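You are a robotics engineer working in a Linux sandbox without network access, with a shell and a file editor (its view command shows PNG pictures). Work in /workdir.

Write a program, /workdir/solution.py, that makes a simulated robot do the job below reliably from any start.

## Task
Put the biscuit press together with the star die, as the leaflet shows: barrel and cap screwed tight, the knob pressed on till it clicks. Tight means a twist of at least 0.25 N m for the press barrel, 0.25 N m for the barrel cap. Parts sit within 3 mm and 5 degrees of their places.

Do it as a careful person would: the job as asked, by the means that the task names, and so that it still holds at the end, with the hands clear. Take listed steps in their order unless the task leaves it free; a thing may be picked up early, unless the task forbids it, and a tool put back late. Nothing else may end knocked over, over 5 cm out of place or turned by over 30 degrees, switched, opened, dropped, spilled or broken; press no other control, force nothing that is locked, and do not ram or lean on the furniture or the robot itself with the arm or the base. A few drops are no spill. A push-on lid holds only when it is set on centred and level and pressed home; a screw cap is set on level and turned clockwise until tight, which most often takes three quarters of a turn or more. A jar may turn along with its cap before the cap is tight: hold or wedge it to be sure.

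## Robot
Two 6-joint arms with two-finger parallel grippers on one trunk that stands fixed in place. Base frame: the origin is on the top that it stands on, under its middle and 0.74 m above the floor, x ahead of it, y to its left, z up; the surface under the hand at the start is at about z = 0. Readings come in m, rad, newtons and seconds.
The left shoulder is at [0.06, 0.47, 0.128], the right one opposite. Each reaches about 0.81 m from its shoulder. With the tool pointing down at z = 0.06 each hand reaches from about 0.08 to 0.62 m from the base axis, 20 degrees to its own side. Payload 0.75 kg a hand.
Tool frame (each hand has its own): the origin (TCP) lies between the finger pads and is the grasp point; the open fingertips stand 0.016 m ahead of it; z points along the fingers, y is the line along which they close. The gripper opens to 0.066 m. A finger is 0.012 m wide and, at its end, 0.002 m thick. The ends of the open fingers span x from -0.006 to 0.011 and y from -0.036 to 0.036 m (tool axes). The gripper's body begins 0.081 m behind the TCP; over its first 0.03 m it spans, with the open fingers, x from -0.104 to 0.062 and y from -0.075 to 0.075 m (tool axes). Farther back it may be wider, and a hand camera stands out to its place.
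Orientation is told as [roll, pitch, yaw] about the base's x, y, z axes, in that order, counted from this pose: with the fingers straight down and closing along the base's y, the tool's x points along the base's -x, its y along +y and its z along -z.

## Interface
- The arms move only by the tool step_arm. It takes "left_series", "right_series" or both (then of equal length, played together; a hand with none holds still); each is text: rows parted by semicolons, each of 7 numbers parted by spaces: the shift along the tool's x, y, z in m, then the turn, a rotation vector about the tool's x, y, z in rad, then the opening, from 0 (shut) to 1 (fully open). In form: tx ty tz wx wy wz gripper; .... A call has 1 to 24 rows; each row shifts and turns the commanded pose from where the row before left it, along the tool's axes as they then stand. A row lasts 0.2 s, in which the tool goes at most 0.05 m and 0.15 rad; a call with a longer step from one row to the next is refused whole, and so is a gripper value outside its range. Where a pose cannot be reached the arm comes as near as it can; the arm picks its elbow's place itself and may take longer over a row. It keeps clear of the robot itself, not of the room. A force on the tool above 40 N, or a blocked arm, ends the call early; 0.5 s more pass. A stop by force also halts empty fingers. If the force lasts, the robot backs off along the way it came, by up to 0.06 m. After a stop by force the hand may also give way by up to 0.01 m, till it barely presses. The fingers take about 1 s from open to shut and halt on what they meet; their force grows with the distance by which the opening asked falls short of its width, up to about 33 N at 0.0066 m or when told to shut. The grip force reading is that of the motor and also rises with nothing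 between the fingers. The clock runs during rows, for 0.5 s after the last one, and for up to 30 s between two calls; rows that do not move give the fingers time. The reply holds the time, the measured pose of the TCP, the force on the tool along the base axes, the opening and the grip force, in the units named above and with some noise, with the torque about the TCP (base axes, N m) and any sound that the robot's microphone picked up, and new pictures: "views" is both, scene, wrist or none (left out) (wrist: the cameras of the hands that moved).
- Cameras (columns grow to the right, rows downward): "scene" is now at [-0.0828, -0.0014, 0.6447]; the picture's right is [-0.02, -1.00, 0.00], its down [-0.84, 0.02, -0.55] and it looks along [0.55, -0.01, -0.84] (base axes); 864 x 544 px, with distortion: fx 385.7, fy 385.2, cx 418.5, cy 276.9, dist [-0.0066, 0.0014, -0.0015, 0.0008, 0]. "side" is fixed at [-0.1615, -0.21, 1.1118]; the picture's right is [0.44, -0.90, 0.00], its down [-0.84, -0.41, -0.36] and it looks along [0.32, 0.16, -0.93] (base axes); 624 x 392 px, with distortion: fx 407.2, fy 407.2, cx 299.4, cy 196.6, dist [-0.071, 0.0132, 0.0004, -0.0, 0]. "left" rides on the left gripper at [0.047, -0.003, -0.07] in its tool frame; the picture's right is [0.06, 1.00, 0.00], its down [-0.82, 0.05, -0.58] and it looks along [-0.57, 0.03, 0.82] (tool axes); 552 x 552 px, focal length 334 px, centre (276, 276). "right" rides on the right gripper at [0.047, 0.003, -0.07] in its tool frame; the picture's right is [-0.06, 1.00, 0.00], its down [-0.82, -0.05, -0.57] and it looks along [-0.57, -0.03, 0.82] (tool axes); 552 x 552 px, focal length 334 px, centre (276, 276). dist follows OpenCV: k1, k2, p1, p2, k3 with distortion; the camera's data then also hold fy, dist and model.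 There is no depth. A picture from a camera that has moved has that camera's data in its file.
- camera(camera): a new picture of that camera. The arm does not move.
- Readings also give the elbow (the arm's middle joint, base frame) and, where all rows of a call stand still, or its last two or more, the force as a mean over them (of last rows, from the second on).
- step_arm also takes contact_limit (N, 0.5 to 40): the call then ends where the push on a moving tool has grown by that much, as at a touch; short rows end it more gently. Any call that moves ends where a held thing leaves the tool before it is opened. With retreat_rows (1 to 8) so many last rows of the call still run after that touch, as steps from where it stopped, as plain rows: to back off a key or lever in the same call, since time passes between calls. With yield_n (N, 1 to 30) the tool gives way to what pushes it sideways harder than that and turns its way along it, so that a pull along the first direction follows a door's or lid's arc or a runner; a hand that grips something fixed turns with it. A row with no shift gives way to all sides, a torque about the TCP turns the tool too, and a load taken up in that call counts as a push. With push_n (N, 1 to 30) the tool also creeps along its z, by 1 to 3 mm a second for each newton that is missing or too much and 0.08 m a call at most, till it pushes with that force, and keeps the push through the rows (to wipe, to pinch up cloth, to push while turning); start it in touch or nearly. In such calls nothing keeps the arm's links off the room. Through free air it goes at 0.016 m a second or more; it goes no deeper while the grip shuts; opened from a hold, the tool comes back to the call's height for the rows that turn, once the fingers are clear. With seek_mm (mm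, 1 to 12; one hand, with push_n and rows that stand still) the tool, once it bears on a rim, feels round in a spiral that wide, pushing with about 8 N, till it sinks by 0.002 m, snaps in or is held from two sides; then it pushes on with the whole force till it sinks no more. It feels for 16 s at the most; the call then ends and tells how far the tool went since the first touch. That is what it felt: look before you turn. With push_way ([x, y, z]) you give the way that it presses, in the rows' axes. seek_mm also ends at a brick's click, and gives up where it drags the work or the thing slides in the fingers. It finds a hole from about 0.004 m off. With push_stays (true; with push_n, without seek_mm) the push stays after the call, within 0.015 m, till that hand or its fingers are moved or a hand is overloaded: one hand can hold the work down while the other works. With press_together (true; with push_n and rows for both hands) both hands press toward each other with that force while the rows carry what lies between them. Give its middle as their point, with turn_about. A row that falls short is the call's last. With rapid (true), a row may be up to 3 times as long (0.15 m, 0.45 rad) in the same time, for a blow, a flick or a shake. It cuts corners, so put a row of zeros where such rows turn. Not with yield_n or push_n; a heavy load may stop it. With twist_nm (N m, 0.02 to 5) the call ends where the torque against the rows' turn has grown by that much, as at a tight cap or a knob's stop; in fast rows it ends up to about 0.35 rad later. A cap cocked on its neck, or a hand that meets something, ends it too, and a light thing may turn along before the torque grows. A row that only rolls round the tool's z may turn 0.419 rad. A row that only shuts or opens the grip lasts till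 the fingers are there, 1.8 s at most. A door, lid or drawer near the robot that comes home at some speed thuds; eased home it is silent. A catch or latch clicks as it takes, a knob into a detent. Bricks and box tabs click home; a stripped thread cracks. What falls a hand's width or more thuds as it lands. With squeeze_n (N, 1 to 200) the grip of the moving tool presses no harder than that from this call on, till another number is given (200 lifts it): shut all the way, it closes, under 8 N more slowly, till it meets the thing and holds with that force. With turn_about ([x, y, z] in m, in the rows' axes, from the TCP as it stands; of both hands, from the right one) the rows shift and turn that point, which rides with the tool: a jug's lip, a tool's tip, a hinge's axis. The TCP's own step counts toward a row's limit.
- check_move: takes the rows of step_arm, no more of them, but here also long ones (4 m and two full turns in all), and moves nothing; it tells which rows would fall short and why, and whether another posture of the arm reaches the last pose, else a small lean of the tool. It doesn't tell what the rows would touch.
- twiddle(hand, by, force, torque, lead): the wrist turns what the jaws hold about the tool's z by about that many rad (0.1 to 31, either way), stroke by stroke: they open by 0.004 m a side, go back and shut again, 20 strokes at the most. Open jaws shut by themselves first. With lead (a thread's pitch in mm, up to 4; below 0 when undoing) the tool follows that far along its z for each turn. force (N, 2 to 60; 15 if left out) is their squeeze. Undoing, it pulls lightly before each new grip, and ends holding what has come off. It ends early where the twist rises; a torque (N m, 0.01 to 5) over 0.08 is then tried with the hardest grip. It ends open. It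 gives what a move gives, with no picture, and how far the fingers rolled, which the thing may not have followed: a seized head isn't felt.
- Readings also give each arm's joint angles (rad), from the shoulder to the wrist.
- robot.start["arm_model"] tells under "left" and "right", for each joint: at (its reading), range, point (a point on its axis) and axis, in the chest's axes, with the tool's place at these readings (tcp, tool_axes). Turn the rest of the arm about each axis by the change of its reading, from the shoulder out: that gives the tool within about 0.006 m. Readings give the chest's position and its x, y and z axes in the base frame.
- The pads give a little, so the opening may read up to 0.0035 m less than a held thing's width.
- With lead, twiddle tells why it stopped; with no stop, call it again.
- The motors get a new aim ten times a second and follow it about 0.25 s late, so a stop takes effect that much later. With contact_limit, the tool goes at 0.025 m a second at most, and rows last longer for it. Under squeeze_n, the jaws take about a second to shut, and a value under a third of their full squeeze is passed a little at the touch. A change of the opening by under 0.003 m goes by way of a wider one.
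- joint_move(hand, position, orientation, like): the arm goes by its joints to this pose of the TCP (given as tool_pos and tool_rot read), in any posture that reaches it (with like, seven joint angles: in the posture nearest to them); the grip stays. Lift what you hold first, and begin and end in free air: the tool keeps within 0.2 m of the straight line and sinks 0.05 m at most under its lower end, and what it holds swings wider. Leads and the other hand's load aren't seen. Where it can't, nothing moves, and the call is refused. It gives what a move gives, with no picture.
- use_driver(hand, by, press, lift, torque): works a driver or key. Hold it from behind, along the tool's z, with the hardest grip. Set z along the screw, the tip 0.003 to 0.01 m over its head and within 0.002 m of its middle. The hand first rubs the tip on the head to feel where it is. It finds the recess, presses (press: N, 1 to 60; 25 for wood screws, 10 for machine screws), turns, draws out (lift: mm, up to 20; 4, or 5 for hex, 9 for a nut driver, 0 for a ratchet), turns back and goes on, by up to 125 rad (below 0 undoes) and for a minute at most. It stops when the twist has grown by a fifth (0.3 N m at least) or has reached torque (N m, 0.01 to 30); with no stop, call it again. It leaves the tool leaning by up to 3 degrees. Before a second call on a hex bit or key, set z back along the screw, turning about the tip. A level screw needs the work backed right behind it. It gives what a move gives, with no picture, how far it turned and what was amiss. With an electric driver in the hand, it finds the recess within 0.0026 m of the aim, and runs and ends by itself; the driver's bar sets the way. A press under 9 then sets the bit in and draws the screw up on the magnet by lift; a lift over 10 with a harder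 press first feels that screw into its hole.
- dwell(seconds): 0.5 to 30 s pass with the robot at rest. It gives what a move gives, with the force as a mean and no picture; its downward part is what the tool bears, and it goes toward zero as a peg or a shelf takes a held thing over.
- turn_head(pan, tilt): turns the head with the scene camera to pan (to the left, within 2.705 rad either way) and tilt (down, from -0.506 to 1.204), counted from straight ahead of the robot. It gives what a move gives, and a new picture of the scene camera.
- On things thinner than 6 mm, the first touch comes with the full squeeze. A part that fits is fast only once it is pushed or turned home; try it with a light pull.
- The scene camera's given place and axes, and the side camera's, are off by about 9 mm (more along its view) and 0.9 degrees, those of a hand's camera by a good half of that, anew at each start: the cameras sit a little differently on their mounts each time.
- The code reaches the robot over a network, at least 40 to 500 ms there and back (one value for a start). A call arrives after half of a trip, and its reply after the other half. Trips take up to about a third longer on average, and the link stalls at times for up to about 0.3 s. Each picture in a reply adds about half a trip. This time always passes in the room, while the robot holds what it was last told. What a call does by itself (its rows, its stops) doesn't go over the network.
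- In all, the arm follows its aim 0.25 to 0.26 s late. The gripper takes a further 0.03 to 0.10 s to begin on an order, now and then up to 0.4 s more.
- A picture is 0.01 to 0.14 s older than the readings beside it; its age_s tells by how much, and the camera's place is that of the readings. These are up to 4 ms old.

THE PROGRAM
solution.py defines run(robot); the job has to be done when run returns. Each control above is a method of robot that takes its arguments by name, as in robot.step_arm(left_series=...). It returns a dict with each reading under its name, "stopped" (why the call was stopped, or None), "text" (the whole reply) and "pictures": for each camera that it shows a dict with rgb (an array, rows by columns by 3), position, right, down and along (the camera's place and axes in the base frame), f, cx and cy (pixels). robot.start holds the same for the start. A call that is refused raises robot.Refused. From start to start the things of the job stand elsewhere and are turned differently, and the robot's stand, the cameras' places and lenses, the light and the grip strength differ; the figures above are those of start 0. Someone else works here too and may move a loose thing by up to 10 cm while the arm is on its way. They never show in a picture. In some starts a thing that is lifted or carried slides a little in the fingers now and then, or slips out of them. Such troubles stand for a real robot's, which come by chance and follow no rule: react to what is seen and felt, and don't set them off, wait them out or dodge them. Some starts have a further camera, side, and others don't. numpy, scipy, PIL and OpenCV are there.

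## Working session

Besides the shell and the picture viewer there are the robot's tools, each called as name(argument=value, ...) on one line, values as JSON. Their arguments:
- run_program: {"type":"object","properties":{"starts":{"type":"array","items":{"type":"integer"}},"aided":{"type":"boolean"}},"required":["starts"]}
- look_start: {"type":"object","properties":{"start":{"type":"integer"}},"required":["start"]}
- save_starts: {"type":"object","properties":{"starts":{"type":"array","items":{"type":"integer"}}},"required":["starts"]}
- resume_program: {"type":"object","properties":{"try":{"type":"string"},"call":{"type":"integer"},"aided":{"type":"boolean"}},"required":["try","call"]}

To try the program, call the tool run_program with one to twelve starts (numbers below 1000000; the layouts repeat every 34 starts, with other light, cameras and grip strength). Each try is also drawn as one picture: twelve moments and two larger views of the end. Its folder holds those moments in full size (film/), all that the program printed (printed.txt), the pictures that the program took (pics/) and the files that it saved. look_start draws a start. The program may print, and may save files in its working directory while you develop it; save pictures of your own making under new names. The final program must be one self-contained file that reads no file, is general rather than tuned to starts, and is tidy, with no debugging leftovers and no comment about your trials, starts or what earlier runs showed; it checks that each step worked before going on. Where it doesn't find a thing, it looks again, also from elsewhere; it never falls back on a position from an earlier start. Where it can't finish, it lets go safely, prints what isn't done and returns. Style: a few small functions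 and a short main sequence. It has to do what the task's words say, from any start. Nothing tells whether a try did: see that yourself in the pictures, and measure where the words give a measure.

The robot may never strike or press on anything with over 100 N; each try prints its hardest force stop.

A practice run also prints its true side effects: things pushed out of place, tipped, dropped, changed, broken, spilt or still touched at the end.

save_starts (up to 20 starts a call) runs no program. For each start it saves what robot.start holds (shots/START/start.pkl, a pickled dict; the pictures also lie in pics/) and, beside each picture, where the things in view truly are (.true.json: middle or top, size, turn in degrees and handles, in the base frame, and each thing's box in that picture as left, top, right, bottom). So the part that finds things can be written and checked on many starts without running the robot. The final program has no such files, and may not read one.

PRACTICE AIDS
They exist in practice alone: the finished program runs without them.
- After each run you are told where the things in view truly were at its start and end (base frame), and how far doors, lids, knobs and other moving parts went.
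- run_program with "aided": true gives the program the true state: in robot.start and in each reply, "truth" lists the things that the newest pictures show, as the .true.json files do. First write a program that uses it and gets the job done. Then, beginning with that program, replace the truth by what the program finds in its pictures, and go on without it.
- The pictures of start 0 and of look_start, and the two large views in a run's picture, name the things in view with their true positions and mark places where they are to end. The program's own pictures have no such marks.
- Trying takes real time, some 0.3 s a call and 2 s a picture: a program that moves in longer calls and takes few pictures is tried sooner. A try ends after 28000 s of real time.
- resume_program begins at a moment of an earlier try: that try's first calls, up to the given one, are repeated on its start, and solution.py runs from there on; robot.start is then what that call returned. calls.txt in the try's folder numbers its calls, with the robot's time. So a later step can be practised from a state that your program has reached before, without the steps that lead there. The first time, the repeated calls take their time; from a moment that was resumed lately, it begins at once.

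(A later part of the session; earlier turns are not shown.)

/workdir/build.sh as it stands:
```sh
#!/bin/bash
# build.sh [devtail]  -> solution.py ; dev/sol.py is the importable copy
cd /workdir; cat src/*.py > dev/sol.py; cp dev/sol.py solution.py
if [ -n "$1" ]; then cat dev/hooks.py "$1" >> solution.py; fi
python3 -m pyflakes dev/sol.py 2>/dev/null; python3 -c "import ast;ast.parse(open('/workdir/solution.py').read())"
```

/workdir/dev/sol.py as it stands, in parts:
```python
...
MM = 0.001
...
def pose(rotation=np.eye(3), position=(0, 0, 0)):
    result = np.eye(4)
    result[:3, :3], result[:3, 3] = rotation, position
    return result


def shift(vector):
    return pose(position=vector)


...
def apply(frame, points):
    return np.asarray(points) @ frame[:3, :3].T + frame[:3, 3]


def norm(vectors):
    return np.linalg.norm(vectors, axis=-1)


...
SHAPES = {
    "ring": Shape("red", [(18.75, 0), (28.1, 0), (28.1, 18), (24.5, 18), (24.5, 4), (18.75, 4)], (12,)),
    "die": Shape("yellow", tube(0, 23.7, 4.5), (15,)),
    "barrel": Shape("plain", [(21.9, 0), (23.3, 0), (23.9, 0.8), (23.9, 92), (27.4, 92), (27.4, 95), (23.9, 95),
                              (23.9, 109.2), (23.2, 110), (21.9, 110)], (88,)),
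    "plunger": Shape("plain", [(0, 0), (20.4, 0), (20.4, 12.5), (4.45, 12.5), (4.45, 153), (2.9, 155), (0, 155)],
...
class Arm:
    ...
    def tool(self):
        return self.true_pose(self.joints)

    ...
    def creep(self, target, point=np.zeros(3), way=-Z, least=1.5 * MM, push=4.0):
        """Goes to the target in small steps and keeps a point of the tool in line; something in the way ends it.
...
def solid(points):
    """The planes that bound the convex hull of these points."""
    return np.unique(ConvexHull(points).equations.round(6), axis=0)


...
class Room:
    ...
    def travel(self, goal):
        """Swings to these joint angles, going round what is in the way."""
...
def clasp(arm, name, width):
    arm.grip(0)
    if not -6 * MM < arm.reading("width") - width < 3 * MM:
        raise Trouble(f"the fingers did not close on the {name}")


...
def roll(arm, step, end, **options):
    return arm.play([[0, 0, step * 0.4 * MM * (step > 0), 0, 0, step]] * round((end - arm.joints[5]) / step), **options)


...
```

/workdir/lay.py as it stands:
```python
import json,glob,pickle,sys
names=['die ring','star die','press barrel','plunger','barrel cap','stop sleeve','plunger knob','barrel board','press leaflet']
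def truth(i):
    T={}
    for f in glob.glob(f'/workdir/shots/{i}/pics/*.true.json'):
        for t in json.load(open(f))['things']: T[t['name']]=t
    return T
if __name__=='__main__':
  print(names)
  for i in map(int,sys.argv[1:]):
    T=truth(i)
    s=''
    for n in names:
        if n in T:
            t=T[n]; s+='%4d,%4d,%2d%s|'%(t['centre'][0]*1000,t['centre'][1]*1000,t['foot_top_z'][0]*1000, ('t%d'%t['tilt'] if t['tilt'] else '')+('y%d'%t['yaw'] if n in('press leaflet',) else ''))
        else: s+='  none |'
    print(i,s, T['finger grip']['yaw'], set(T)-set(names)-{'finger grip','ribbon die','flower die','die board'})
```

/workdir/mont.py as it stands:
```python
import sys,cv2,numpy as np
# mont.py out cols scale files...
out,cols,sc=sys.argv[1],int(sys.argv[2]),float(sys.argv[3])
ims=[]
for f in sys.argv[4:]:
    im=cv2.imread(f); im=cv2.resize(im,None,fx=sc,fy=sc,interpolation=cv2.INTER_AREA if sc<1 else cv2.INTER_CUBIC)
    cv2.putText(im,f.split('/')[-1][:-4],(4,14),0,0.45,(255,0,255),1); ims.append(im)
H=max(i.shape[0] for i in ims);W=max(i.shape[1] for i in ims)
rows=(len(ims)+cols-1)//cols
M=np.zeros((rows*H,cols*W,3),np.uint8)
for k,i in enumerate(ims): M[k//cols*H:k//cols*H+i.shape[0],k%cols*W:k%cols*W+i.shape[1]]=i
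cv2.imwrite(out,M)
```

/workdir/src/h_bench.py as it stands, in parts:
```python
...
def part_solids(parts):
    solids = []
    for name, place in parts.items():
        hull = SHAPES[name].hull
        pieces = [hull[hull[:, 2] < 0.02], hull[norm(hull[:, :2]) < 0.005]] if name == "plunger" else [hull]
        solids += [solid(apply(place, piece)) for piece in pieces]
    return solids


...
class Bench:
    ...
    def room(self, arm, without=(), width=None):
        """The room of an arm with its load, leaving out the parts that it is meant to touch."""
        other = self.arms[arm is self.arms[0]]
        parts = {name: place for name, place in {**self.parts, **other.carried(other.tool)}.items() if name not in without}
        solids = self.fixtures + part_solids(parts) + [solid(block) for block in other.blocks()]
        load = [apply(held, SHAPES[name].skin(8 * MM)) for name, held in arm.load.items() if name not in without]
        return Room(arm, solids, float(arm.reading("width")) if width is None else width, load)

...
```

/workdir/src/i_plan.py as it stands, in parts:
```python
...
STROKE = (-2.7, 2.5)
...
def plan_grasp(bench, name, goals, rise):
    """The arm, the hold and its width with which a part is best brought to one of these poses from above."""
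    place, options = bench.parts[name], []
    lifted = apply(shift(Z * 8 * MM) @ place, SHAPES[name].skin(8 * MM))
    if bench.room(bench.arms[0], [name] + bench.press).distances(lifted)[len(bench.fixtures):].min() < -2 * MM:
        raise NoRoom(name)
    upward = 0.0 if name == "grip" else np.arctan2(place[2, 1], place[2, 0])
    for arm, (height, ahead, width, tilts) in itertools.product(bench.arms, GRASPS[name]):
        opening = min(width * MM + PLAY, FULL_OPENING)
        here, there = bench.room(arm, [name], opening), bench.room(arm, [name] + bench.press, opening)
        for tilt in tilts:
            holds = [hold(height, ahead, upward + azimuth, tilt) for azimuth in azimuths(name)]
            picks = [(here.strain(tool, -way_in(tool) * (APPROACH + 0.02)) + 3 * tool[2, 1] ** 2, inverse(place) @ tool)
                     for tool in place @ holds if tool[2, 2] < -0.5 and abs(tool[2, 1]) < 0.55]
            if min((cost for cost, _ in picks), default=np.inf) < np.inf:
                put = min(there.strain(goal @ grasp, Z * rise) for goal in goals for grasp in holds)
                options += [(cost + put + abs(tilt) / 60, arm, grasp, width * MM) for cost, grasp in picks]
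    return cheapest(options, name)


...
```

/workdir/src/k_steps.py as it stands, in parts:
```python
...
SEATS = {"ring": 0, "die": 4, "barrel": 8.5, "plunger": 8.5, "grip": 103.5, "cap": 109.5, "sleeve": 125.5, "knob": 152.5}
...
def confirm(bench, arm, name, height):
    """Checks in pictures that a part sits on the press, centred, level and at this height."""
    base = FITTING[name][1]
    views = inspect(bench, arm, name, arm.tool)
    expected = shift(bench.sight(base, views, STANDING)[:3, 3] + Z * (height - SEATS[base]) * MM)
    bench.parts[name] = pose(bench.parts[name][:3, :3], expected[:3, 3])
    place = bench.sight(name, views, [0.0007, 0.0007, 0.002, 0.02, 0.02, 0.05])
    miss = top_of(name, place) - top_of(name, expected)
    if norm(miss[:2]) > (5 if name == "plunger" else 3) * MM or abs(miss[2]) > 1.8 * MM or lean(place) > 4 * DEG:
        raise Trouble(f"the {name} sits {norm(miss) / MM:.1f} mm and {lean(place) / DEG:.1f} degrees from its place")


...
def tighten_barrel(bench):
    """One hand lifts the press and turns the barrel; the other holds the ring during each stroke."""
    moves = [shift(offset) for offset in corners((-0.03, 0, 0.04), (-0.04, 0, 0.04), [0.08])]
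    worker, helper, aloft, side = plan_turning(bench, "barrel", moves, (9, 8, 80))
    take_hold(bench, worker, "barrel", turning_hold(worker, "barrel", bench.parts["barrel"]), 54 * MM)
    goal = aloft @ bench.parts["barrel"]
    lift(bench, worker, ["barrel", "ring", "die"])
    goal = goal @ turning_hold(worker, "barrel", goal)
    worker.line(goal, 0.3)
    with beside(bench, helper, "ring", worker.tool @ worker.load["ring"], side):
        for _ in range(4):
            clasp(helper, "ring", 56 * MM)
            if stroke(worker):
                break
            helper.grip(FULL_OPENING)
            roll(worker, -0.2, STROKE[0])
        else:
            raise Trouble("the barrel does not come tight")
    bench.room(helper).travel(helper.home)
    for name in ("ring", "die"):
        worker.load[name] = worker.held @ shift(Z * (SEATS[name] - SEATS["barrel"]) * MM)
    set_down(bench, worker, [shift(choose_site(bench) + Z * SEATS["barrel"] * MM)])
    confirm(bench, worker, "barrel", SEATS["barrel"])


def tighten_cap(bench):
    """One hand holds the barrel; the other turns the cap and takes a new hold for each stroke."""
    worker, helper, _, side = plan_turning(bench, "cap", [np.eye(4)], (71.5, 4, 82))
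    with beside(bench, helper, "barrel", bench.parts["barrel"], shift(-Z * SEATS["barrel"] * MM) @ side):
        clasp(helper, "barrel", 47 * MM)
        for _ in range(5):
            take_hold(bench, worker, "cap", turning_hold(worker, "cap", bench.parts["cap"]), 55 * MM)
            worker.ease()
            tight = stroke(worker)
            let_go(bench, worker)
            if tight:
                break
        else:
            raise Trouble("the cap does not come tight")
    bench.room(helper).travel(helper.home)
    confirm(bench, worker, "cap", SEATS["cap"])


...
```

```bash
cd /workdir; export OMP_NUM_THREADS=1 OPENBLAS_NUM_THREADS=1; python3 - <<'E'
s=open('src/h_bench.py').read()
s=s.replace('''        hull = SHAPES[name].hull
        pieces = [hull[hull[:, 2] < 0.02], hull[norm(hull[:, :2]) < 0.005]] if name == "plunger" else [hull]
        solids += [solid(apply(place, piece)) for piece in pieces]
''','''        hull = SHAPES[name].hull
        radius = norm(hull[:, :2])
        pieces = {"plunger": [hull[:, 2] < 0.02, radius < 0.005], "grip": [abs(hull[:, 0]) < 0.011, radius < 0.0305]}
        solids += [solid(apply(place, hull[piece])) for piece in pieces.get(name, [radius >= 0])]
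''')
open('src/h_bench.py','w').write(s)
s=open('src/k_steps.py').read()
s=s.replace('''    bench.room(helper).travel(helper.home)
    confirm(bench, worker, "cap", SEATS["cap"])''','''    for arm in (worker, helper):
        bench.room(arm).travel(arm.home)
    confirm(bench, worker, "cap", SEATS["cap"])''')
open('src/k_steps.py','w').write(s)
E
./build.sh dev/none.py; python3 dev/mock.py 2 13 15 | cut -c1-420; cat runs/033_start0/log.txt | cut -c1-200 | head -70
```

```text
2 site [160.   0.   0.] plunger:l t0 c100 | ring:r t0 c39 | die:r t0 c16 | barrel:l t0 c64 | TURN r | plunger:l t15 c96 | grip:r t0 c7 | cap:l t-15 c5 | TURN l | sleeve:r t0 c25 | knob:l t30 c10 calls 708 pics 80 cpu 34
13 site [230. -10.   0.] ring:r t0 c14 | die:r t0 c16 | barrel:l t0 c67 | TURN r | plunger:r t15 c98 | grip:r t0 c8 | cap:l t-30 c22 | TURN l | sleeve:r t85 c2 | knob:l t45 c8 calls 649 pics 74 cpu 25
15 site [200.   0.   0.] cap:l t0 c55 | ring:l t0 c25 | die:r t0 c16 | barrel:l t0 c71 | TURN l | plunger:l t15 c89 | grip:r t0 c7 | cap:l t0 c20 | TURN r | sleeve:r t0 c10 | knob:r t15 c33 calls 696 pics 80 cpu 31
  99  113 calibrated [11.1 11.   6. ] [[ 235.  -184.1   -3.4]
 [ 236.3  220.7   -3.2]]
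  99  113    search die [ 174.6 -184.1   16. ] tilt [ 0.3 -0.1]
  99  113    search flower die [ 174.7 -108.6   16.1] tilt [-0.8 -0.2]
  99  113    search ribbon die [ 174.4 -259.2   15.6] tilt [-0.9 -0.8]
  99  113    search grip [ 285.  -159.4   15.7] tilt [-0.5  0.1]
  99  113    search cap [187.6 296.7   8.5] tilt [0.1 0.6]
  99  113    search barrel [405.9 280.9  -0.2] tilt [0.1 0. ]
  99  113    search plunger [ 82.3 277.8   0.9] tilt [0.2 0.2]
  99  113    search ring [171.4  -1.7   0.2] tilt [0.1 0.1]
  99  113    search knob [93.2 36.8 -0.4] tilt [ 0.5 -0.2]
  99  113    search sleeve [ 45.2 -85.8   0.1] tilt [-0.1 -0.5]
  99  113 STEP 0 stand the ring cpu 22
 100  134 checkpoint call 100
 101  134   grasp ring left tilt 0 q [-1.3  0.6  1.4 -0.1  1.1 -0.1]
 110  145     sight ring [171.9  -1.8   1. ] tilt [ 0.1 -0.2] moved [ 0.5 -0.2  0.9] share 0.90
 126  163     creep left left 0.1 miss [-0.6  0.5 -0.1] calls 11 F [ 1.4 -1.9  1.6] q [-1.3  0.6  1.4 -0.1  1.1 -0.1]
 127  165     grip left w 55.4 gf 32.6 moved [ 0.   0.2 -0.5] F [-0.7  4.   5.9]
 130  168     measure ring [170.6   3.7  28.2] tilt [ 0.7 -2.7] moved [ 0.1  0.3 -0.1] share 0.83
 136  175     measure ring [231.3   1.1  21.5] tilt [ 0.1 -0.4] moved [ 0.  0. -0.] share 0.82
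 144  183     creep left left 2.4 miss [ 0.7  0.2 -2.4] calls 8 F [ 1.8 -3.7 11.1] q [-1.2  0.6  1.3 -0.1  1.2 -0. ]
 145  184     ease 11.1 -> 2.4 dz 0.0
 146  185     grip left w 65.9 gf 0.1 moved [-0.1  0.6  0.2] F [-2.2  5.  -0.4]
 153  192     sight ring [229.4  -0.3   0.7] tilt [0.1 0. ] moved [ 0.1 -0.3 -0.1] share 0.87
 155  196 STEP 1 lay the star die in cpu 27
 156  197 checkpoint call 156
 157  197   grasp die right tilt 0 q [ 1.2  0.1  2.2 -0.   0.9 -0.5]
 166  208     sight die [ 174.7 -184.    15.7] tilt [-0.5 -0.4] moved [ 0.1  0.1 -0.3] share 0.80
 183  226     creep right left -0.2 miss [0.4 0.  0.2] calls 12 F [-0.1  2.2  4.3] q [ 1.2  0.1  2.2 -0.   0.9 -0.5]
 184  227     grip right w 45.7 gf 32.4 moved [-0.2 -0.1 -0.7] F [-0.5 -1.6  8.1]
 187  230     measure die [ 172.6 -189.1   51.7] tilt [0.4 1.7] moved [-0.3  0.3 -0.4] share 0.77
 191  236     measure die [200.2  26.3  52.6] tilt [0.4 1.3] moved [ 0.   0.2 -0.2] share 0.74
 194  238     measure die [286.6  -2.2  52.5] tilt [0.6 1.5] moved [-0.2  0.1  0.1] share 0.75
 194  238     sight ring [229.3  -0.5  -0. ] tilt [ 0. -0.] moved [-0.1 -0.3 -0. ] share 0.83
 200  246     measure die [228.5  -0.3  37.9] tilt [-0.1  0.1] moved [ 0.  -0.2  0.2] share 0.77
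 208  254     creep right left -0.0 miss [-0.3  0.1  0. ] calls 8 F [0.4 1.9 4.6] q [ 1.2  0.6  1.3 -0.   1.2  0. ]
 210  256     ease 4.6 -> 2.6 dz -0.6
 211  257     grip right w 59.4 gf 0.0 moved [-0.6 -0.5  0. ] F [-0.8  0.9  2.5]
 218  264     sight ring [234.3  -5.   -0.2] tilt [ 0.1 -0. ] moved [ 5.  -4.5 -0.1] share 0.80
 218  264     sight die [233.3  -3.5   0.7] tilt [-0.3  0.1] moved [ 4.  -3.  -3.3] share 0.64
 218  264 !!!! TROUBLE the die sits 3.7 mm and 0.3 degrees from its place ['run', 'attempt', 'mount', 'confirm']
 222  269   grasp die left tilt 0 q [-1.2  0.6  1.3 -0.   1.2 -0.3]
 231  281     sight die [235.6  -6.4   1. ] tilt [-0.2  0.1] moved [ 2.4 -2.8  0.3] share 0.81
 247  298     creep left left -0.9 miss [ 0.2 -0.5  0.9] calls 11 F [-0.3  0.6  8.8] q [-1.2  0.6  1.3 -0.1  1.2 -0.3]
 248  300     grip left w 55.3 gf 32.5 moved [-0.4 -0.3 -0. ] F [-0.7  2.3  7. ]
 248  300 !!!! TROUBLE the fingers did not close on the die ['attempt', 'mount', 'fetch', 'take_hold', 'clasp']
 249  301     ease 7.0 -> 0.7 dz 0.0
 250  302     grip left w 65.9 gf 0.0 moved [1.9 2.  0.1] F [-3.   8.1  1.3]
 254  307   grasp die right tilt 0 q [ 1.2  0.6  1.4 -0.   1.1 -1.2]
 263  318     sight die [234.5  -4.    2.4] tilt [ 0.1 -0.3] moved [-1.2  2.4  1.4] share 0.84
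 280  336     creep right left -0.4 miss [ 0.1 -0.6  0.4] calls 12 F [1.  2.1 3.7] q [ 1.2  0.6  1.4 -0.   1.1 -1.2]
 281  338     grip right w 56.1 gf 32.4 moved [-0.1 -1.1 -1.2] F [-2.1 -7.8  1. ]
 281  338 !!!! TROUBLE the fingers did not close on the die ['attempt', 'mount', 'fetch', 'take_hold', 'clasp']
 282  340     grip right w 65.3 gf 0.0 moved [-0.5 -0.1  0.1] F [0.4 2.3 2.1]
 287  346   grasp die left tilt 0 q [-1.2  0.6  1.3 -0.1  1.2  0.5]
 295  356     sight die [233.3  -6.5   3.3] tilt [ 0.1 -0.2] moved [-1.1 -2.6  1. ] share 0.71
 311  374     creep left left -1.1 miss [ 0.2 -0.5  1.1] calls 11 F [-0.1  0.7  3.1] q [-1.2  0.6  1.3 -0.1  1.2  0.5]
 312  376     grip left w 55.9 gf 32.8 moved [-0.1 -0.3 -0.5] F [ 2.9 -4.  10.5]
 312  376 !!!! TROUBLE the fingers did not close on the die ['attempt', 'mount', 'fetch', 'take_hold', 'clasp']
 313  376     ease 10.5 -> -2.1 dz 0.5
 314  378     grip left w 66.3 gf 0.0 moved [-0.4 -0.   0.5] F [-2.8 10.5 -0.7]
 319  384   grasp die right tilt 0 q [ 1.2  0.6  1.4 -0.   1.1  0.2]
 327  394     sight die [231.8  -5.2   3.6] tilt [-0.2 -0.4] moved [-1.5  1.3  0.3] share 0.83
 344  413     creep right left -1.6 miss [-0.1  0.2  1.6] calls 12 F [0.2 1.2 2.8] q [ 1.2  0.6  1.4 -0.   1.1  0.2]
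 345  414     grip right w 55.5 gf 33.1 moved [ 0.2  0.1 -0.2] F [-0.6 -2.4  6.1]
 345  414 !!!! TROUBLE the fingers did not close on the die ['attempt', 'mount', 'fetch', 'take_hold', 'clasp']
 346  415     ease 6.1 -> 2.4 dz -0.0
 347  416     grip right w 65.9 gf 0.0 moved [-0.7 -0.6  0. ] F [-2.7 -7.9  0.9]
 351  422 END cpu 41
```

resume_program(try="033_start0", call=156)

```text
start 0: the program ran to its end; ended at 421 s after 198 calls; force stops 0; side effects: none; picture: runs/035_start0/film.png
truly, at the start (base frame, m): die ring middle [0.174, -0.003, 0.009], turned 113.0 degrees; star die middle [0.178, -0.185, 0.019], turned 90.0 degrees; plunger middle [0.084, 0.276, 0.078], turned -90.0 degrees; finger grip middle [0.288, -0.16, 0.019], turned -90.0 degrees; stop sleeve middle [0.048, -0.088, 0.012], turned -167.0 degrees; press barrel middle [0.408, 0.281, 0.055], turned 87.0 degrees; barrel cap middle [0.189, 0.296, 0.016], turned -111.0 degrees; plunger knob middle [0.096, 0.035, 0.015], turned 46.0 degrees; ribbon die middle [0.178, -0.26, 0.019], turned 90.0 degrees; yellow t-shirt middle [0.2, -0.693, 0.011]; barrel board middle [0.238, 0.22, 0.004], turned -90.0 degrees; die board middle [0.238, -0.185, 0.008], turned -90.0 degrees
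truly, at the end (base frame, m): die ring middle [0.231, 0.005, 0.009], turned 112.0 degrees; star die middle [0.23, 0.004, 0.007], turned -20.0 degrees; plunger middle [0.084, 0.276, 0.078], turned -90.0 degrees; finger grip middle [0.288, -0.16, 0.019], turned -90.0 degrees; stop sleeve middle [0.048, -0.088, 0.012], turned -167.0 degrees; press barrel middle [0.408, 0.281, 0.055], turned 87.0 degrees; barrel cap middle [0.189, 0.296, 0.016], turned -111.0 degrees; plunger knob middle [0.096, 0.035, 0.015], turned 46.0 degrees; ribbon die middle [0.178, -0.26, 0.019], turned 90.0 degrees; yellow t-shirt middle [0.2, -0.693, 0.011]; barrel board middle [0.238, 0.22, 0.004], turned -90.0 degrees; die board middle [0.238, -0.185, 0.008], turned -90.0 degrees
Mishap: the die sits 3.2 mm and 0.3 degrees from its place.
Mishap: the fingers did not close on the die.
Mishap: the fingers did not close on the die.
Mishap: the fingers did not close on the die.
Mishap: the fingers did not close on the die.
Stopped: the fingers did not close on the die. Not done: lay the star die in, set the barrel in, screw the barrel tight, put the plunger in, put the finger grip on, set the cap on, screw the cap tight, put the sleeve on, press the knob on.
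```

```bash
cd /workdir/runs/035_start0; cut -c1-200 log.txt | head -24; ls *.jpg | head -20; cd /workdir; python3 mont.py v/a.png 1 0.9 $(ls runs/035_start0/o*_die_sigh.jpg | sed -n 2p) $(ls runs/035_start0/o*_ring_sigh.jpg | sed -n 2p)
```

```text
 156    0 resumed /workdir/runs/033_start0/ck_197.3_156.pkl
 156    0 STEP 1 lay the star die in cpu 0
 157  196 checkpoint call 157
 158  196   grasp die right tilt 0 q [ 1.2  0.1  2.2 -0.   0.9 -0.5]
 167  207     sight die [ 174.6 -183.8   15.4] tilt [ 0.2 -0.6] moved [ 0.1  0.2 -0.6] share 0.82
 184  224     creep right left -0.7 miss [ 0.3 -0.2  0.7] calls 12 F [1.5 2.3 4.5] q [ 1.2  0.1  2.2 -0.   0.9 -0.5]
 185  226     grip right w 45.8 gf 33.0 moved [-0.4 -0.1 -0.8] F [-0.8 -0.7  6.7]
 188  229     measure die [ 172.6 -188.1   52. ] tilt [1.1 1.2] moved [-0.4  0.3 -0.3] share 0.74
 192  234     measure die [256.8 -33.1  52.8] tilt [0.4 0.6] moved [ 0.3  0.2 -0.2] share 0.71
 195  237     measure die [259.7  26.4  51.7] tilt [0.2 0.6] moved [-0.1 -0.1  0. ] share 0.82
 195  237     sight ring [228.5  -1.3  -0.4] tilt [-0.1  0. ] moved [-0.9 -1.  -0.4] share 0.86
 201  246     measure die [228.3  -0.4  40. ] tilt [ 0.2 -0.2] moved [-0.1  0.1  0.2] share 0.82
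 209  254     creep right left 0.1 miss [ 0.3  0.8 -0.1] calls 8 F [-0.7 -2.1  4. ] q [ 1.2  0.6  1.3 -0.   1.2  1.3]
 211  255     ease 4.0 -> 2.4 dz 0.0
 212  257     grip right w 59.5 gf 0.0 moved [ 0.8 -0.4  0.1] F [-0.3  0.1  3.1]
 219  264     sight ring [228.4   1.6   0.2] tilt [-0.1 -0.1] moved [-0.1  2.9  0.6] share 0.84
 219  264     sight die [229.1   1.7   1. ] tilt [-0.2 -0.1] moved [ 0.6  0.  -3.2] share 0.71
 219  264 !!!! TROUBLE the die sits 3.2 mm and 0.3 degrees from its place ['run', 'attempt', 'mount', 'confirm']
 222  268   grasp die left tilt 0 q [-1.2  0.6  1.4 -0.   1.2  1.9]
 230  278     sight die [227.9   1.1   2.3] tilt [ 0.2 -0. ] moved [-1.1 -0.6  1.3] share 0.81
 246  295     creep left left -0.3 miss [ 0.6 -0.7  0.3] calls 11 F [-0.5  0.6  2. ] q [-1.2  0.6  1.4 -0.1  1.2  1.9]
 247  297     grip left w 56.0 gf 32.5 moved [ 0.2  0.  -0.2] F [-1.7  3.3  5.5]
 247  297 !!!! TROUBLE the fingers did not close on the die ['attempt', 'mount', 'fetch', 'take_hold', 'clasp']
 248  298     ease 5.5 -> 1.3 dz 0.1
o0167_die_sigh.jpg
o0188_die_meas.jpg
o0192_die_meas.jpg
o0195_die_meas.jpg
o0195_ring_sigh.jpg
o0201_die_meas.jpg
o0219_die_sigh.jpg
o0219_ring_sigh.jpg
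o0230_die_sigh.jpg
o0263_die_sigh.jpg
o0296_die_sigh.jpg
o0331_die_sigh.jpg
```

View /workdir/v/a.png

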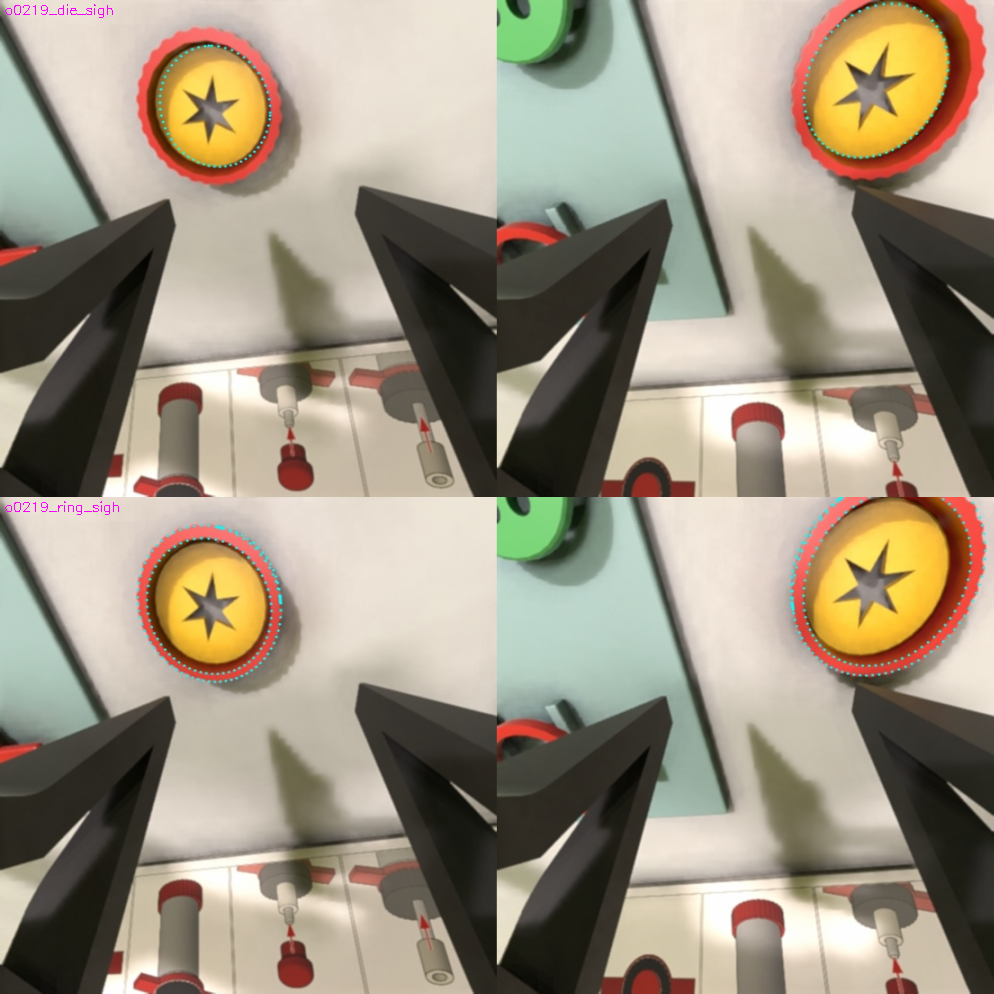

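```bash
cd /workdir; python3 - <<'E'
s=open('src/k_steps.py').read()
s=s.replace("or abs(miss[2]) > 1.8 * MM or","or not -5 * MM < miss[2] < 1.8 * MM or")
open('src/k_steps.py','w').write(s)
E
./build.sh dev/none.py
```

```text
(no output)
```

resume_program(try="033_start0", call=156)

```text
start 0: the program ran to its end; ended at 804 s after 474 calls; force stops 0; side effects: none; picture: runs/036_start0/film.png
truly, at the start (base frame, m): die ring middle [0.174, -0.003, 0.009], turned 113.0 degrees; star die middle [0.178, -0.185, 0.019], turned 90.0 degrees; plunger middle [0.084, 0.276, 0.078], turned -90.0 degrees; finger grip middle [0.288, -0.16, 0.019], turned -90.0 degrees; stop sleeve middle [0.048, -0.088, 0.012], turned -167.0 degrees; press barrel middle [0.408, 0.281, 0.055], turned 87.0 degrees; barrel cap middle [0.189, 0.296, 0.016], turned -111.0 degrees; plunger knob middle [0.096, 0.035, 0.015], turned 46.0 degrees; ribbon die middle [0.178, -0.26, 0.019], turned 90.0 degrees; yellow t-shirt middle [0.2, -0.693, 0.011]; barrel board middle [0.238, 0.22, 0.004], turned -90.0 degrees; die board middle [0.238, -0.185, 0.008], turned -90.0 degrees
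truly, at the end (base frame, m): die ring middle [0.232, -0.001, 0.009], turned -74.0 degrees; star die middle [0.233, -0.001, 0.006], turned 156.0 degrees; plunger middle [0.233, -0.001, 0.086], turned -1.0 degrees; finger grip middle [0.275, -0.178, 0.017], turned -89.0 degrees; stop sleeve middle [0.048, -0.088, 0.012], turned -167.0 degrees; press barrel middle [0.232, -0.001, 0.064], turned -16.0 degrees; barrel cap middle [0.189, 0.296, 0.016], turned -111.0 degrees; plunger knob middle [0.096, 0.035, 0.015], turned 46.0 degrees; ribbon die middle [0.178, -0.26, 0.019], turned 90.0 degrees; yellow t-shirt middle [0.2, -0.693, 0.011]; barrel board middle [0.238, 0.22, 0.004], turned -90.0 degrees; die board middle [0.238, -0.185, 0.008], turned -90.0 degrees
Mishap: the fingers met something on their way to the grip.
Mishap: the fingers met something on their way to the grip.
Mishap: the fingers met something on their way to the grip.
Mishap: the fingers met something on their way to the grip.
Mishap: the fingers met something on their way to the grip.
Stopped: the fingers met something on their way to the grip. Not done: put the finger grip on, set the cap on, screw the cap tight, put the sleeve on, press the knob on.
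```

```bash
cd /workdir/runs/036_start0; cut -c1-190 log.txt | sed -n 14,110p
```

```text
 211  255     ease 3.5 -> 2.8 dz -0.4
 212  256     grip right w 59.6 gf 0.2 moved [-0.1  0.   0. ] F [-0.9 -2.7  3.5]
 219  264     sight ring [227.7   2.7   0. ] tilt [-0.  -0.1] moved [-0.7  4.  -0. ] share 0.86
 219  264     sight die [228.2   3.2   1.4] tilt [-0.2  0.2] moved [ 0.6  0.5 -2.7] share 0.71
 219  264 STEP 2 set the barrel in cpu 5
 220  266 checkpoint call 220
 223  269   grasp barrel left tilt 0 q [-0.5  0.2  1.8 -0.1  1.2  0.9]
 231  279     sight barrel [405.6 280.6  -0.2] tilt [0.1 0. ] moved [-0.3 -0.3  0. ] share 0.94
 248  297     creep left left -0.9 miss [-0.  -0.2  0.9] calls 12 F [ 0.2 -1.1  3.9] q [-0.5  0.2  1.8 -0.1  1.2  0.9]
 249  298     grip left w 50.8 gf 33.3 moved [ 0.2  0.1 -1.3] F [ 1.7 -1.5  9.1]
 252  301     measure barrel [401.  284.5  32.6] tilt [ 1.7 -1.2] moved [0.2 0.1 0.4] share 0.88
 257  309     measure barrel [258.1 -22.2  47.6] tilt [ 0.4 -1.2] moved [-0.   0.1  0. ] share 0.88
 261  313     measure barrel [224.8  66.9  36.3] tilt [ 1.  -2.7] moved [ 0. -0.  0.] share 0.89
 261  313     sight ring [228.6   2.9  -0.2] tilt [-0.  -0.1] moved [ 0.9  0.2 -0.2] share 0.95
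 268  321     measure barrel [227.1   1.6  37. ] tilt [0.1 0.1] moved [-0.   0.1  0. ] share 0.85
 277  330     creep left left 1.5 miss [-0.9  0.7 -1.5] calls 9 F [ 6.1 -8.2 13.5] q [-1.2  0.5  1.2 -0.1  1.4 -1.4]
 278  331     ease 13.5 -> 0.0 dz -0.1
 279  332     grip left w 64.8 gf 0.1 moved [-0.4  0.5  0.2] F [-0.1  2.4 -0.1]
 287  341     sight ring [228.5   4.8   0. ] tilt [-0.  -0.1] moved [-0.   1.9  0.2] share 0.90
 287  341     sight barrel [228.4   4.9  15.4] tilt [ 0.2 -0. ] moved [0.  0.  0.4] share 0.90
 287  341 STEP 3 screw the barrel tight cpu 10
 288  343 checkpoint call 288
 293  348   worker right [-30. -40.  80.] [-0.  -1.  -0.2]
 302  361     sight barrel [227.6   4.9  14.4] tilt [-0.  -0.1] moved [-1.1  0.  -1. ] share 0.90
 319  380     creep right left -0.0 miss [-0.2 -0.4  0. ] calls 12 F [-0.3  0.2  2.5] q [ 1.2  0.5  1.2 -0.   1.4 -2.7]
 320  382     grip right w 50.5 gf 32.6 moved [ 0.1  0.1 -0.3] F [ 3.   6.9 12.4]
 323  384     measure barrel [226.7   2.7  53.5] tilt [0.2 1. ] moved [-0.   0.4  0.3] share 0.75
 333  399     beside ring [198.7 -33.6  71.4] tilt [0.3 0.6] moved [-1.3  0.2  1.3] share 0.93
 345  411     creep left left -0.8 miss [-0.3  0.8  0. ] calls 12 F [-2.3  6.4  3.8] q [-1.1  0.4  2.2  0.5 -0.9 -0.3]
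 346  412     grip left w 56.1 gf 32.5 moved [ 0.1 -0.4  0.1] F [-2.3  5.1  3.8]
 347  414      j5 -2.41 Mz 0.06 other 0.04 F [ 3.2  6.6 -0.5] [197.4 -35.6 184.1] w 50.5
 348  420      j5 -1.03 Mz 0.02 other -0.03 F [ 3.   3.7 -1.7] [196.9 -35.5 184.5] w 50.7
 349  425      j5 0.35 Mz 0.07 other 0.01 F [-1.1 -3.3 -8.9] [197.9 -36.1 184.7] w 50.7
 350  430      j5 1.73 Mz 0.04 other -0.11 F [ 0.4  0.1 -6.1] [198.  -36.8 184.6] w 50.7
 351  434      j5 2.51 Mz 0.09 other -0.04 F [-0.4 -3.5 -7.7] [198.  -37.  184.7] w 50.7
 352  435     grip left w 65.7 gf 0.1 moved [ 0.9 -0.3  0.2] F [0.9 0.8 3.2]
 354  442      j5 -2.67 Mz -0.04 other -0.10 F [ 1.   1.3 -3.1] [197.5 -35.6 186.2] w 50.7
 355  443     grip left w 55.5 gf 32.9 moved [-0.6 -0.1 -0. ] F [-0.6  0.5  3.2]
 356  445      j5 -2.39 Mz 0.08 other 0.01 F [-0.5 -1.3 -7.7] [197.4 -35.9 186.2] w 50.7
 357  450      j5 -1.01 Mz 0.10 other 0.01 F [ 0.3 -0.9 -6.2] [197.  -35.7 186.4] w 50.7
 358  456      j5 0.38 Mz 0.07 other 0.05 F [-0.2 -0.8 -6.3] [197.1 -35.9 186.5] w 50.7
 359  461      j5 1.75 Mz 0.07 other 0.00 F [ 0.7 -0.2 -5.3] [197.1 -36.  186.5] w 50.7
 360  464      j5 2.48 Mz 0.07 other 0.01 F [ 1.7  1.6 -5.3] [197.2 -36.1 186.5] w 50.6
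 361  465     grip left w 65.8 gf 0.0 moved [-0.2  0.7 -1.6] F [-0.9 -0.3  1.8]
 363  472      j5 -2.72 Mz 0.05 other 0.00 F [ 0.8  2.7 -2.7] [197.3 -35.8 187.2] w 50.6
 364  474     grip left w 54.6 gf 32.5 moved [ 0.6 -0.1  0.1] F [-1.8 -1.1  3.7]
 365  475      j5 -2.43 Mz 0.10 other 0.04 F [ 0.9  2.4 -2.6] [197.5 -35.9 187.5] w 50.6
 366  481      j5 -1.05 Mz 0.06 other 0.08 F [ 1.   2.6 -2.6] [197.4 -36.  187.5] w 50.6
 367  486      j5 0.34 Mz 0.04 other 0.07 F [ 1.1  3.3 -1.8] [197.2 -36.2 187.3] w 50.6
 368  492      j5 1.71 Mz 0.08 other 0.02 F [ 0.8  2.9 -3.8] [197.2 -36.2 187.3] w 50.6
 369  495      j5 2.50 Mz 0.06 other -0.02 F [ 0.7 -1.3 -4.9] [196.9 -36.6 187.3] w 50.6
 370  496     grip left w 65.7 gf 0.1 moved [ 1.6 -0.2 -0.2] F [ 1.8 -0.8  1.7]
 372  503      j5 -2.69 Mz -0.02 other -0.02 F [-0.7 -3.5 -4. ] [197.4 -36.7 188.2] w 50.3
 373  505     grip left w 54.2 gf 32.9 moved [-0.2  0.  -0.3] F [-0.8  1.3  1.9]
 374  506      j5 -2.40 Mz 0.05 other -0.02 F [1.7 5.4 0.3] [197.2 -36.6 188.3] w 50.3
 375  512      j5 -1.02 Mz 0.06 other 0.00 F [-0.8 -4.4 -7.9] [197.  -36.5 188.1] w 50.3
 376  517      j5 0.36 Mz 0.08 other 0.00 F [ 0.5  2.  -2.4] [197.  -36.6 187.9] w 50.3
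 377  519   ** step_arm ['stopped in row 6 (right hand): the torque grew by the amount asked; the commanded pose is now the measured one']
 377  519      j5 0.68 Mz -0.22 other 0.20 F [-0.9 -2.7 -3.1] [197.  -36.6 187.9] w 50.3
 378  520      j5 0.68 Mz 0.23 other -0.18 F [1.8 6.6 3.1] [196.9 -36.6 187.7] w 50.3
 379  521      j5 0.70 Mz 0.42 other -0.34 F [1.7 5.6 3. ] [196.6 -36.6 187.6] w 50.3
 380  522     grip left w 66.2 gf 0.0 moved [-0.5 -0.4  0.2] F [-0.5 -0.5  2. ]
 391  538     measure barrel [232.9   2.6  33.3] tilt [-1.1 -0.8] moved [0.7 0.4 0.5] share 0.81
 400  547     creep right left 2.2 miss [ 0.  -0.  -2.2] calls 9 F [3.5 3.6 7.1] q [ 1.2  0.5  1.2 -0.   1.4  0.7]
 401  548     ease 7.1 -> 2.4 dz -0.0
 402  549     grip right w 64.1 gf 0.0 moved [-1.1 -0.7 -0.2] F [-0.1 -2.5  0.7]
 411  559     sight ring [230.3   0.3   0.5] tilt [-0.8 -0.8] moved [ 0.2  0.  -0.2] share 0.91
 411  559     sight barrel [229.8  -0.    9. ] tilt [-0.1 -0.2] moved [0.2 0.2 0.1] share 0.81
 411  559 STEP 4 put the plunger in cpu 16
 412  561 checkpoint call 412
 417  567   grasp plunger left tilt 15 q [-1.1 -0.5  2.4 -0.3  1.3  1.7]
 425  577     sight plunger [ 81.9 278.1   0.3] tilt [0.3 0.1] moved [-0.3  0.2 -0.6] share 0.97
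 441  594     creep left left 0.2 miss [ 0.5  0.  -0.2] calls 11 F [-0.9  0.5  5. ] q [-1.1 -0.5  2.4 -0.3  1.3  1.7]
 442  596     grip left w 7.7 gf 32.5 moved [ 0.1 -0.1 -0.4] F [0.8 1.5 6.4]
 445  599     measure plunger [ 79.8 282.   41.2] tilt [ 0.9 -1.1] moved [-0.3 -0.  -0.5] share 0.92
 450  605     measure plunger [286.7  62.3 151.3] tilt [ 0.6 -1.1] moved [-0.2  0.3  0.4] share 0.92
 453  608     measure plunger [170.2   2.6 150.6] tilt [ 0.5 -1. ] moved [-0.  -0.   0.1] share 0.93
 453  608     sight barrel [230.1   0.7   8.8] tilt [-0.1 -0.2] moved [ 0.2  0.7 -0.2] share 0.87
 459  615     measure plunger [231.1   0.7 125.8] tilt [ 0.5 -0.9] moved [-0.1  0.3  0. ] share 0.93
 464  620     creep left left -0.8 miss [ 0.3 -0.   0.8] calls 5 F [  5.5 -11.5   6. ] q [-1.2  0.4  1.  -0.1  1.5 -0. ]
 485  640     creep left left 1.8 miss [-0.8  0.8 -1.8] calls 21 F [ 4.  -8.2  7.8] q [-1.2  0.3  1.4 -0.1  1.2 -0. ]
 486  641     ease 7.8 -> 1.7 dz 0.1
 487  642     grip left w 21.4 gf 0.0 moved [-0.2  0.1 -0. ] F [ 3.  -5.2  0.1]
 496  651     sight barrel [230.    0.3   9.4] tilt [-0.1 -0.2] moved [-0.  -0.4  0.5] share 0.87
 496  651     sight plunger [230.2   0.3  10. ] tilt [ 0. -0.] moved [ 0.3 -0.1  0.6] share 0.95
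 496  651 STEP 5 put the finger grip on cpu 21
 497  654 checkpoint call 497
 500  657   grasp grip right tilt 0 q [ 1.   0.3  1.9 -0.   0.9  0.9]
 508  666     sight grip [ 284.8 -159.6   16. ] tilt [-0.4 -0.1] moved [-0.2 -0.2  0.3] share 0.76
 520  679     creep right left 9.5 miss [ 0.1 -0.1 -9.5] calls 7 F [ 1.   0.5 15. ] q [ 0.9  0.3  1.9 -0.   1.   0.9]
 520  679 !!!! TROUBLE the fingers met something on their way to the grip ['attempt', 'mount', 'fetch', 'take_hold']
 521  680     ease 15.0 -> 0.7 dz 0.1
 526  686   grasp grip right tilt 0 q [ 0.9  0.3  1.9 -0.   0.9  0.9]
 534  695     sight grip [ 282.6 -162.8   16.2] tilt [-0.4 -0.3] moved [-2.2 -3.2  0.1] share 0.80
 546  709     creep right left 9.4 miss [ 0.9 -0.9 -9.4] calls 7 F [-1.2 -0.1 15.4] q [ 0.9  0.2  1.9 -0.   1.   0.9]
 546  709 !!!! TROUBLE the fingers met something on their way to the grip ['attempt', 'mount', 'fetch', 'take_hold']
 547  710     ease 15.4 -> 1.2 dz 0.1
```

```bash
cd /workdir; python3 - <<'E'
s=open('src/i_plan.py').read()
s=s.replace('upward = 0.0 if name == "grip"','upward = np.pi / 2 if name == "grip"')
open('src/i_plan.py','w').write(s)
s=open('src/k_steps.py').read()
s=s.replace("moves, (9, 8, 80))","moves, (11, 8, 80))")
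s=s.replace('''        for _ in range(4):
            clasp(helper, "ring", 56 * MM)''','''        goal = worker.tool
        for _ in range(6):
            clasp(helper, "ring", 56 * MM)''')
s=s.replace('''            roll(worker, -0.2, STROKE[0])
''','''            roll(worker, -0.2, STROKE[0])
            goal = shift(-Z * MM) @ goal
            worker.creep(pose(worker.tool[:3, :3], goal[:3, 3]))
''')
s=s.replace("        for _ in range(5):\n            take_hold","        for _ in range(6):\n            take_hold")
open('src/k_steps.py','w').write(s)
E
./build.sh dev/none.py; echo "036 497" > dev/resume.txt;  grep -n "^49[4-9]\|^ *49[4-9]" runs/036_start0/calls.txt | cut -c1-150; head -3 runs/036_start0/calls.txt | cut -c1-150;  tail -3 runs/036_start0/calls.txt | cut -c1-150
```

```text
494:494 650.1 s joint_move
495:495 651.3 s dwell
496:496 651.5 s camera
497:497 653.5 s dwell
498:498 655.1 s joint_move
499:499 656.7 s joint_move
1 1.1 s joint_move
2 2.4 s joint_move
3 3.7 s turn_head
628 801.1 s step_arm
629 802.6 s joint_move
630 804.1 s joint_move
```

resume_program(try="036_start0", call=497)

```text
start 0: the program ran to its end; ended at 777 s after 89 calls; force stops 0; side effects: press grip is still touched; picture: runs/037_start0/film.png
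truly, at the start (base frame, m): die ring middle [0.174, -0.003, 0.009], turned 113.0 degrees; star die middle [0.178, -0.185, 0.019], turned 90.0 degrees; plunger middle [0.084, 0.276, 0.078], turned -90.0 degrees; finger grip middle [0.288, -0.16, 0.019], turned -90.0 degrees; stop sleeve middle [0.048, -0.088, 0.012], turned -167.0 degrees; press barrel middle [0.408, 0.281, 0.055], turned 87.0 degrees; barrel cap middle [0.189, 0.296, 0.016], turned -111.0 degrees; plunger knob middle [0.096, 0.035, 0.015], turned 46.0 degrees; ribbon die middle [0.178, -0.26, 0.019], turned 90.0 degrees; yellow t-shirt middle [0.2, -0.693, 0.011]; barrel board middle [0.238, 0.22, 0.004], turned -90.0 degrees; die board middle [0.238, -0.185, 0.008], turned -90.0 degrees
truly, at the end (base frame, m): die ring middle [0.198, -0.037, 0.009], turned 116.0 degrees; star die middle [0.198, -0.037, 0.007], turned -16.0 degrees; plunger middle [0.269, -0.109, 0.017], turned 143.0 degrees; finger grip middle [0.2, 0.005, 0.2], turned -90.0 degrees; stop sleeve middle [0.048, -0.088, 0.012], turned -167.0 degrees; press barrel middle [0.27, 0.046, 0.026], turned -44.0 degrees; barrel cap middle [0.189, 0.296, 0.016], turned -111.0 degrees; plunger knob middle [0.096, 0.035, 0.015], turned 46.0 degrees; flower die middle [0.178, -0.11, 0.019], turned 90.0 degrees; die board middle [0.238, -0.185, 0.008], turned -90.0 degrees; barrel board middle [0.238, 0.22, 0.004], turned -90.0 degrees; press leaflet middle [0.494, 0.018, 0.133], turned -85.0 degrees; ribbon die middle [0.178, -0.26, 0.019], turned 90.0 degrees
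Mishap: the right arm finds no free way.
Mishap: there is no room to handle the grip.
Mishap: there is no room to handle the grip.
Mishap: there is no room to handle the grip.
Mishap: there is no room to handle the grip.
Stopped: there is no room to handle the grip. Not done: put the finger grip on, set the cap on, screw the cap tight, put the sleeve on, press the knob on.
```

```bash
cd /workdir/runs/037_start0; cut -c1-190 log.txt | head -150
```

```text
 497    0 resumed /workdir/runs/036_start0/ck_653.5_497.pkl
 497    0 STEP 5 put the finger grip on cpu 0
 498  659 checkpoint call 498
 501  662    not there: barrel 1
 548  720    not there: barrel 11
 548  720    search barrel [229.    8.4  23.3] tilt [40.8 40.2]
 548  720   grasp grip right tilt 15 q [ 0.9  0.2  2.1  0.2  0.7 -0.9]
 556  744     sight grip [ 285.5 -159.7   16.3] tilt [0.2 0.1] moved [ 0.5 -0.4  0.5] share 0.82
 573  763     creep right left -0.9 miss [ 0.1 -0.4  0.9] calls 12 F [1.6 2.3 5.1] q [ 0.9  0.2  2.1  0.2  0.7 -0.9]
 574  764     grip right w 59.1 gf 32.3 moved [-0.1 -0.1 -0.2] F [-3.6 -2.7  5.8]
 577  767     measure grip [ 282.3 -164.8   49.9] tilt [1.8 0.9] moved [ 0.1 -0.1 -0.4] share 0.71
 583  774     measure grip [139.7   6.2 197.9] tilt [-0.1  0.5] moved [ 0.1  0.2 -0.2] share 0.67
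 586  777     measure grip [197.7   6.5 196.4] tilt [0.  0.5] moved [-0.   0.1 -0.1] share 0.67
 586  777     sight barrel [228.9   8.   23.2] tilt [40.9 40.1] moved [ 0.  -0.5 -0.1] share 0.74
 586  777 !!!! TROUBLE the right arm finds no free way ['attempt', 'mount', 'enter', 'poise', 'come_over', 'travel']
 586  777 !!!! TROUBLE there is no room to handle the grip ['attempt', 'free_hands', 'set_down', 'plan_put', 'cheapest', '__init__']
 586  777 !!!! TROUBLE there is no room to handle the grip ['attempt', 'free_hands', 'set_down', 'plan_put', 'cheapest', '__init__']
 586  777 !!!! TROUBLE there is no room to handle the grip ['attempt', 'free_hands', 'set_down', 'plan_put', 'cheapest', '__init__']
 586  777 !!!! TROUBLE there is no room to handle the grip ['attempt', 'free_hands', 'set_down', 'plan_put', 'cheapest', '__init__']
 586  777 !!!! TROUBLE there is no room to handle the grip ['run', 'free_hands', 'set_down', 'plan_put', 'cheapest', '__init__']
 586  777 END cpu 22
```

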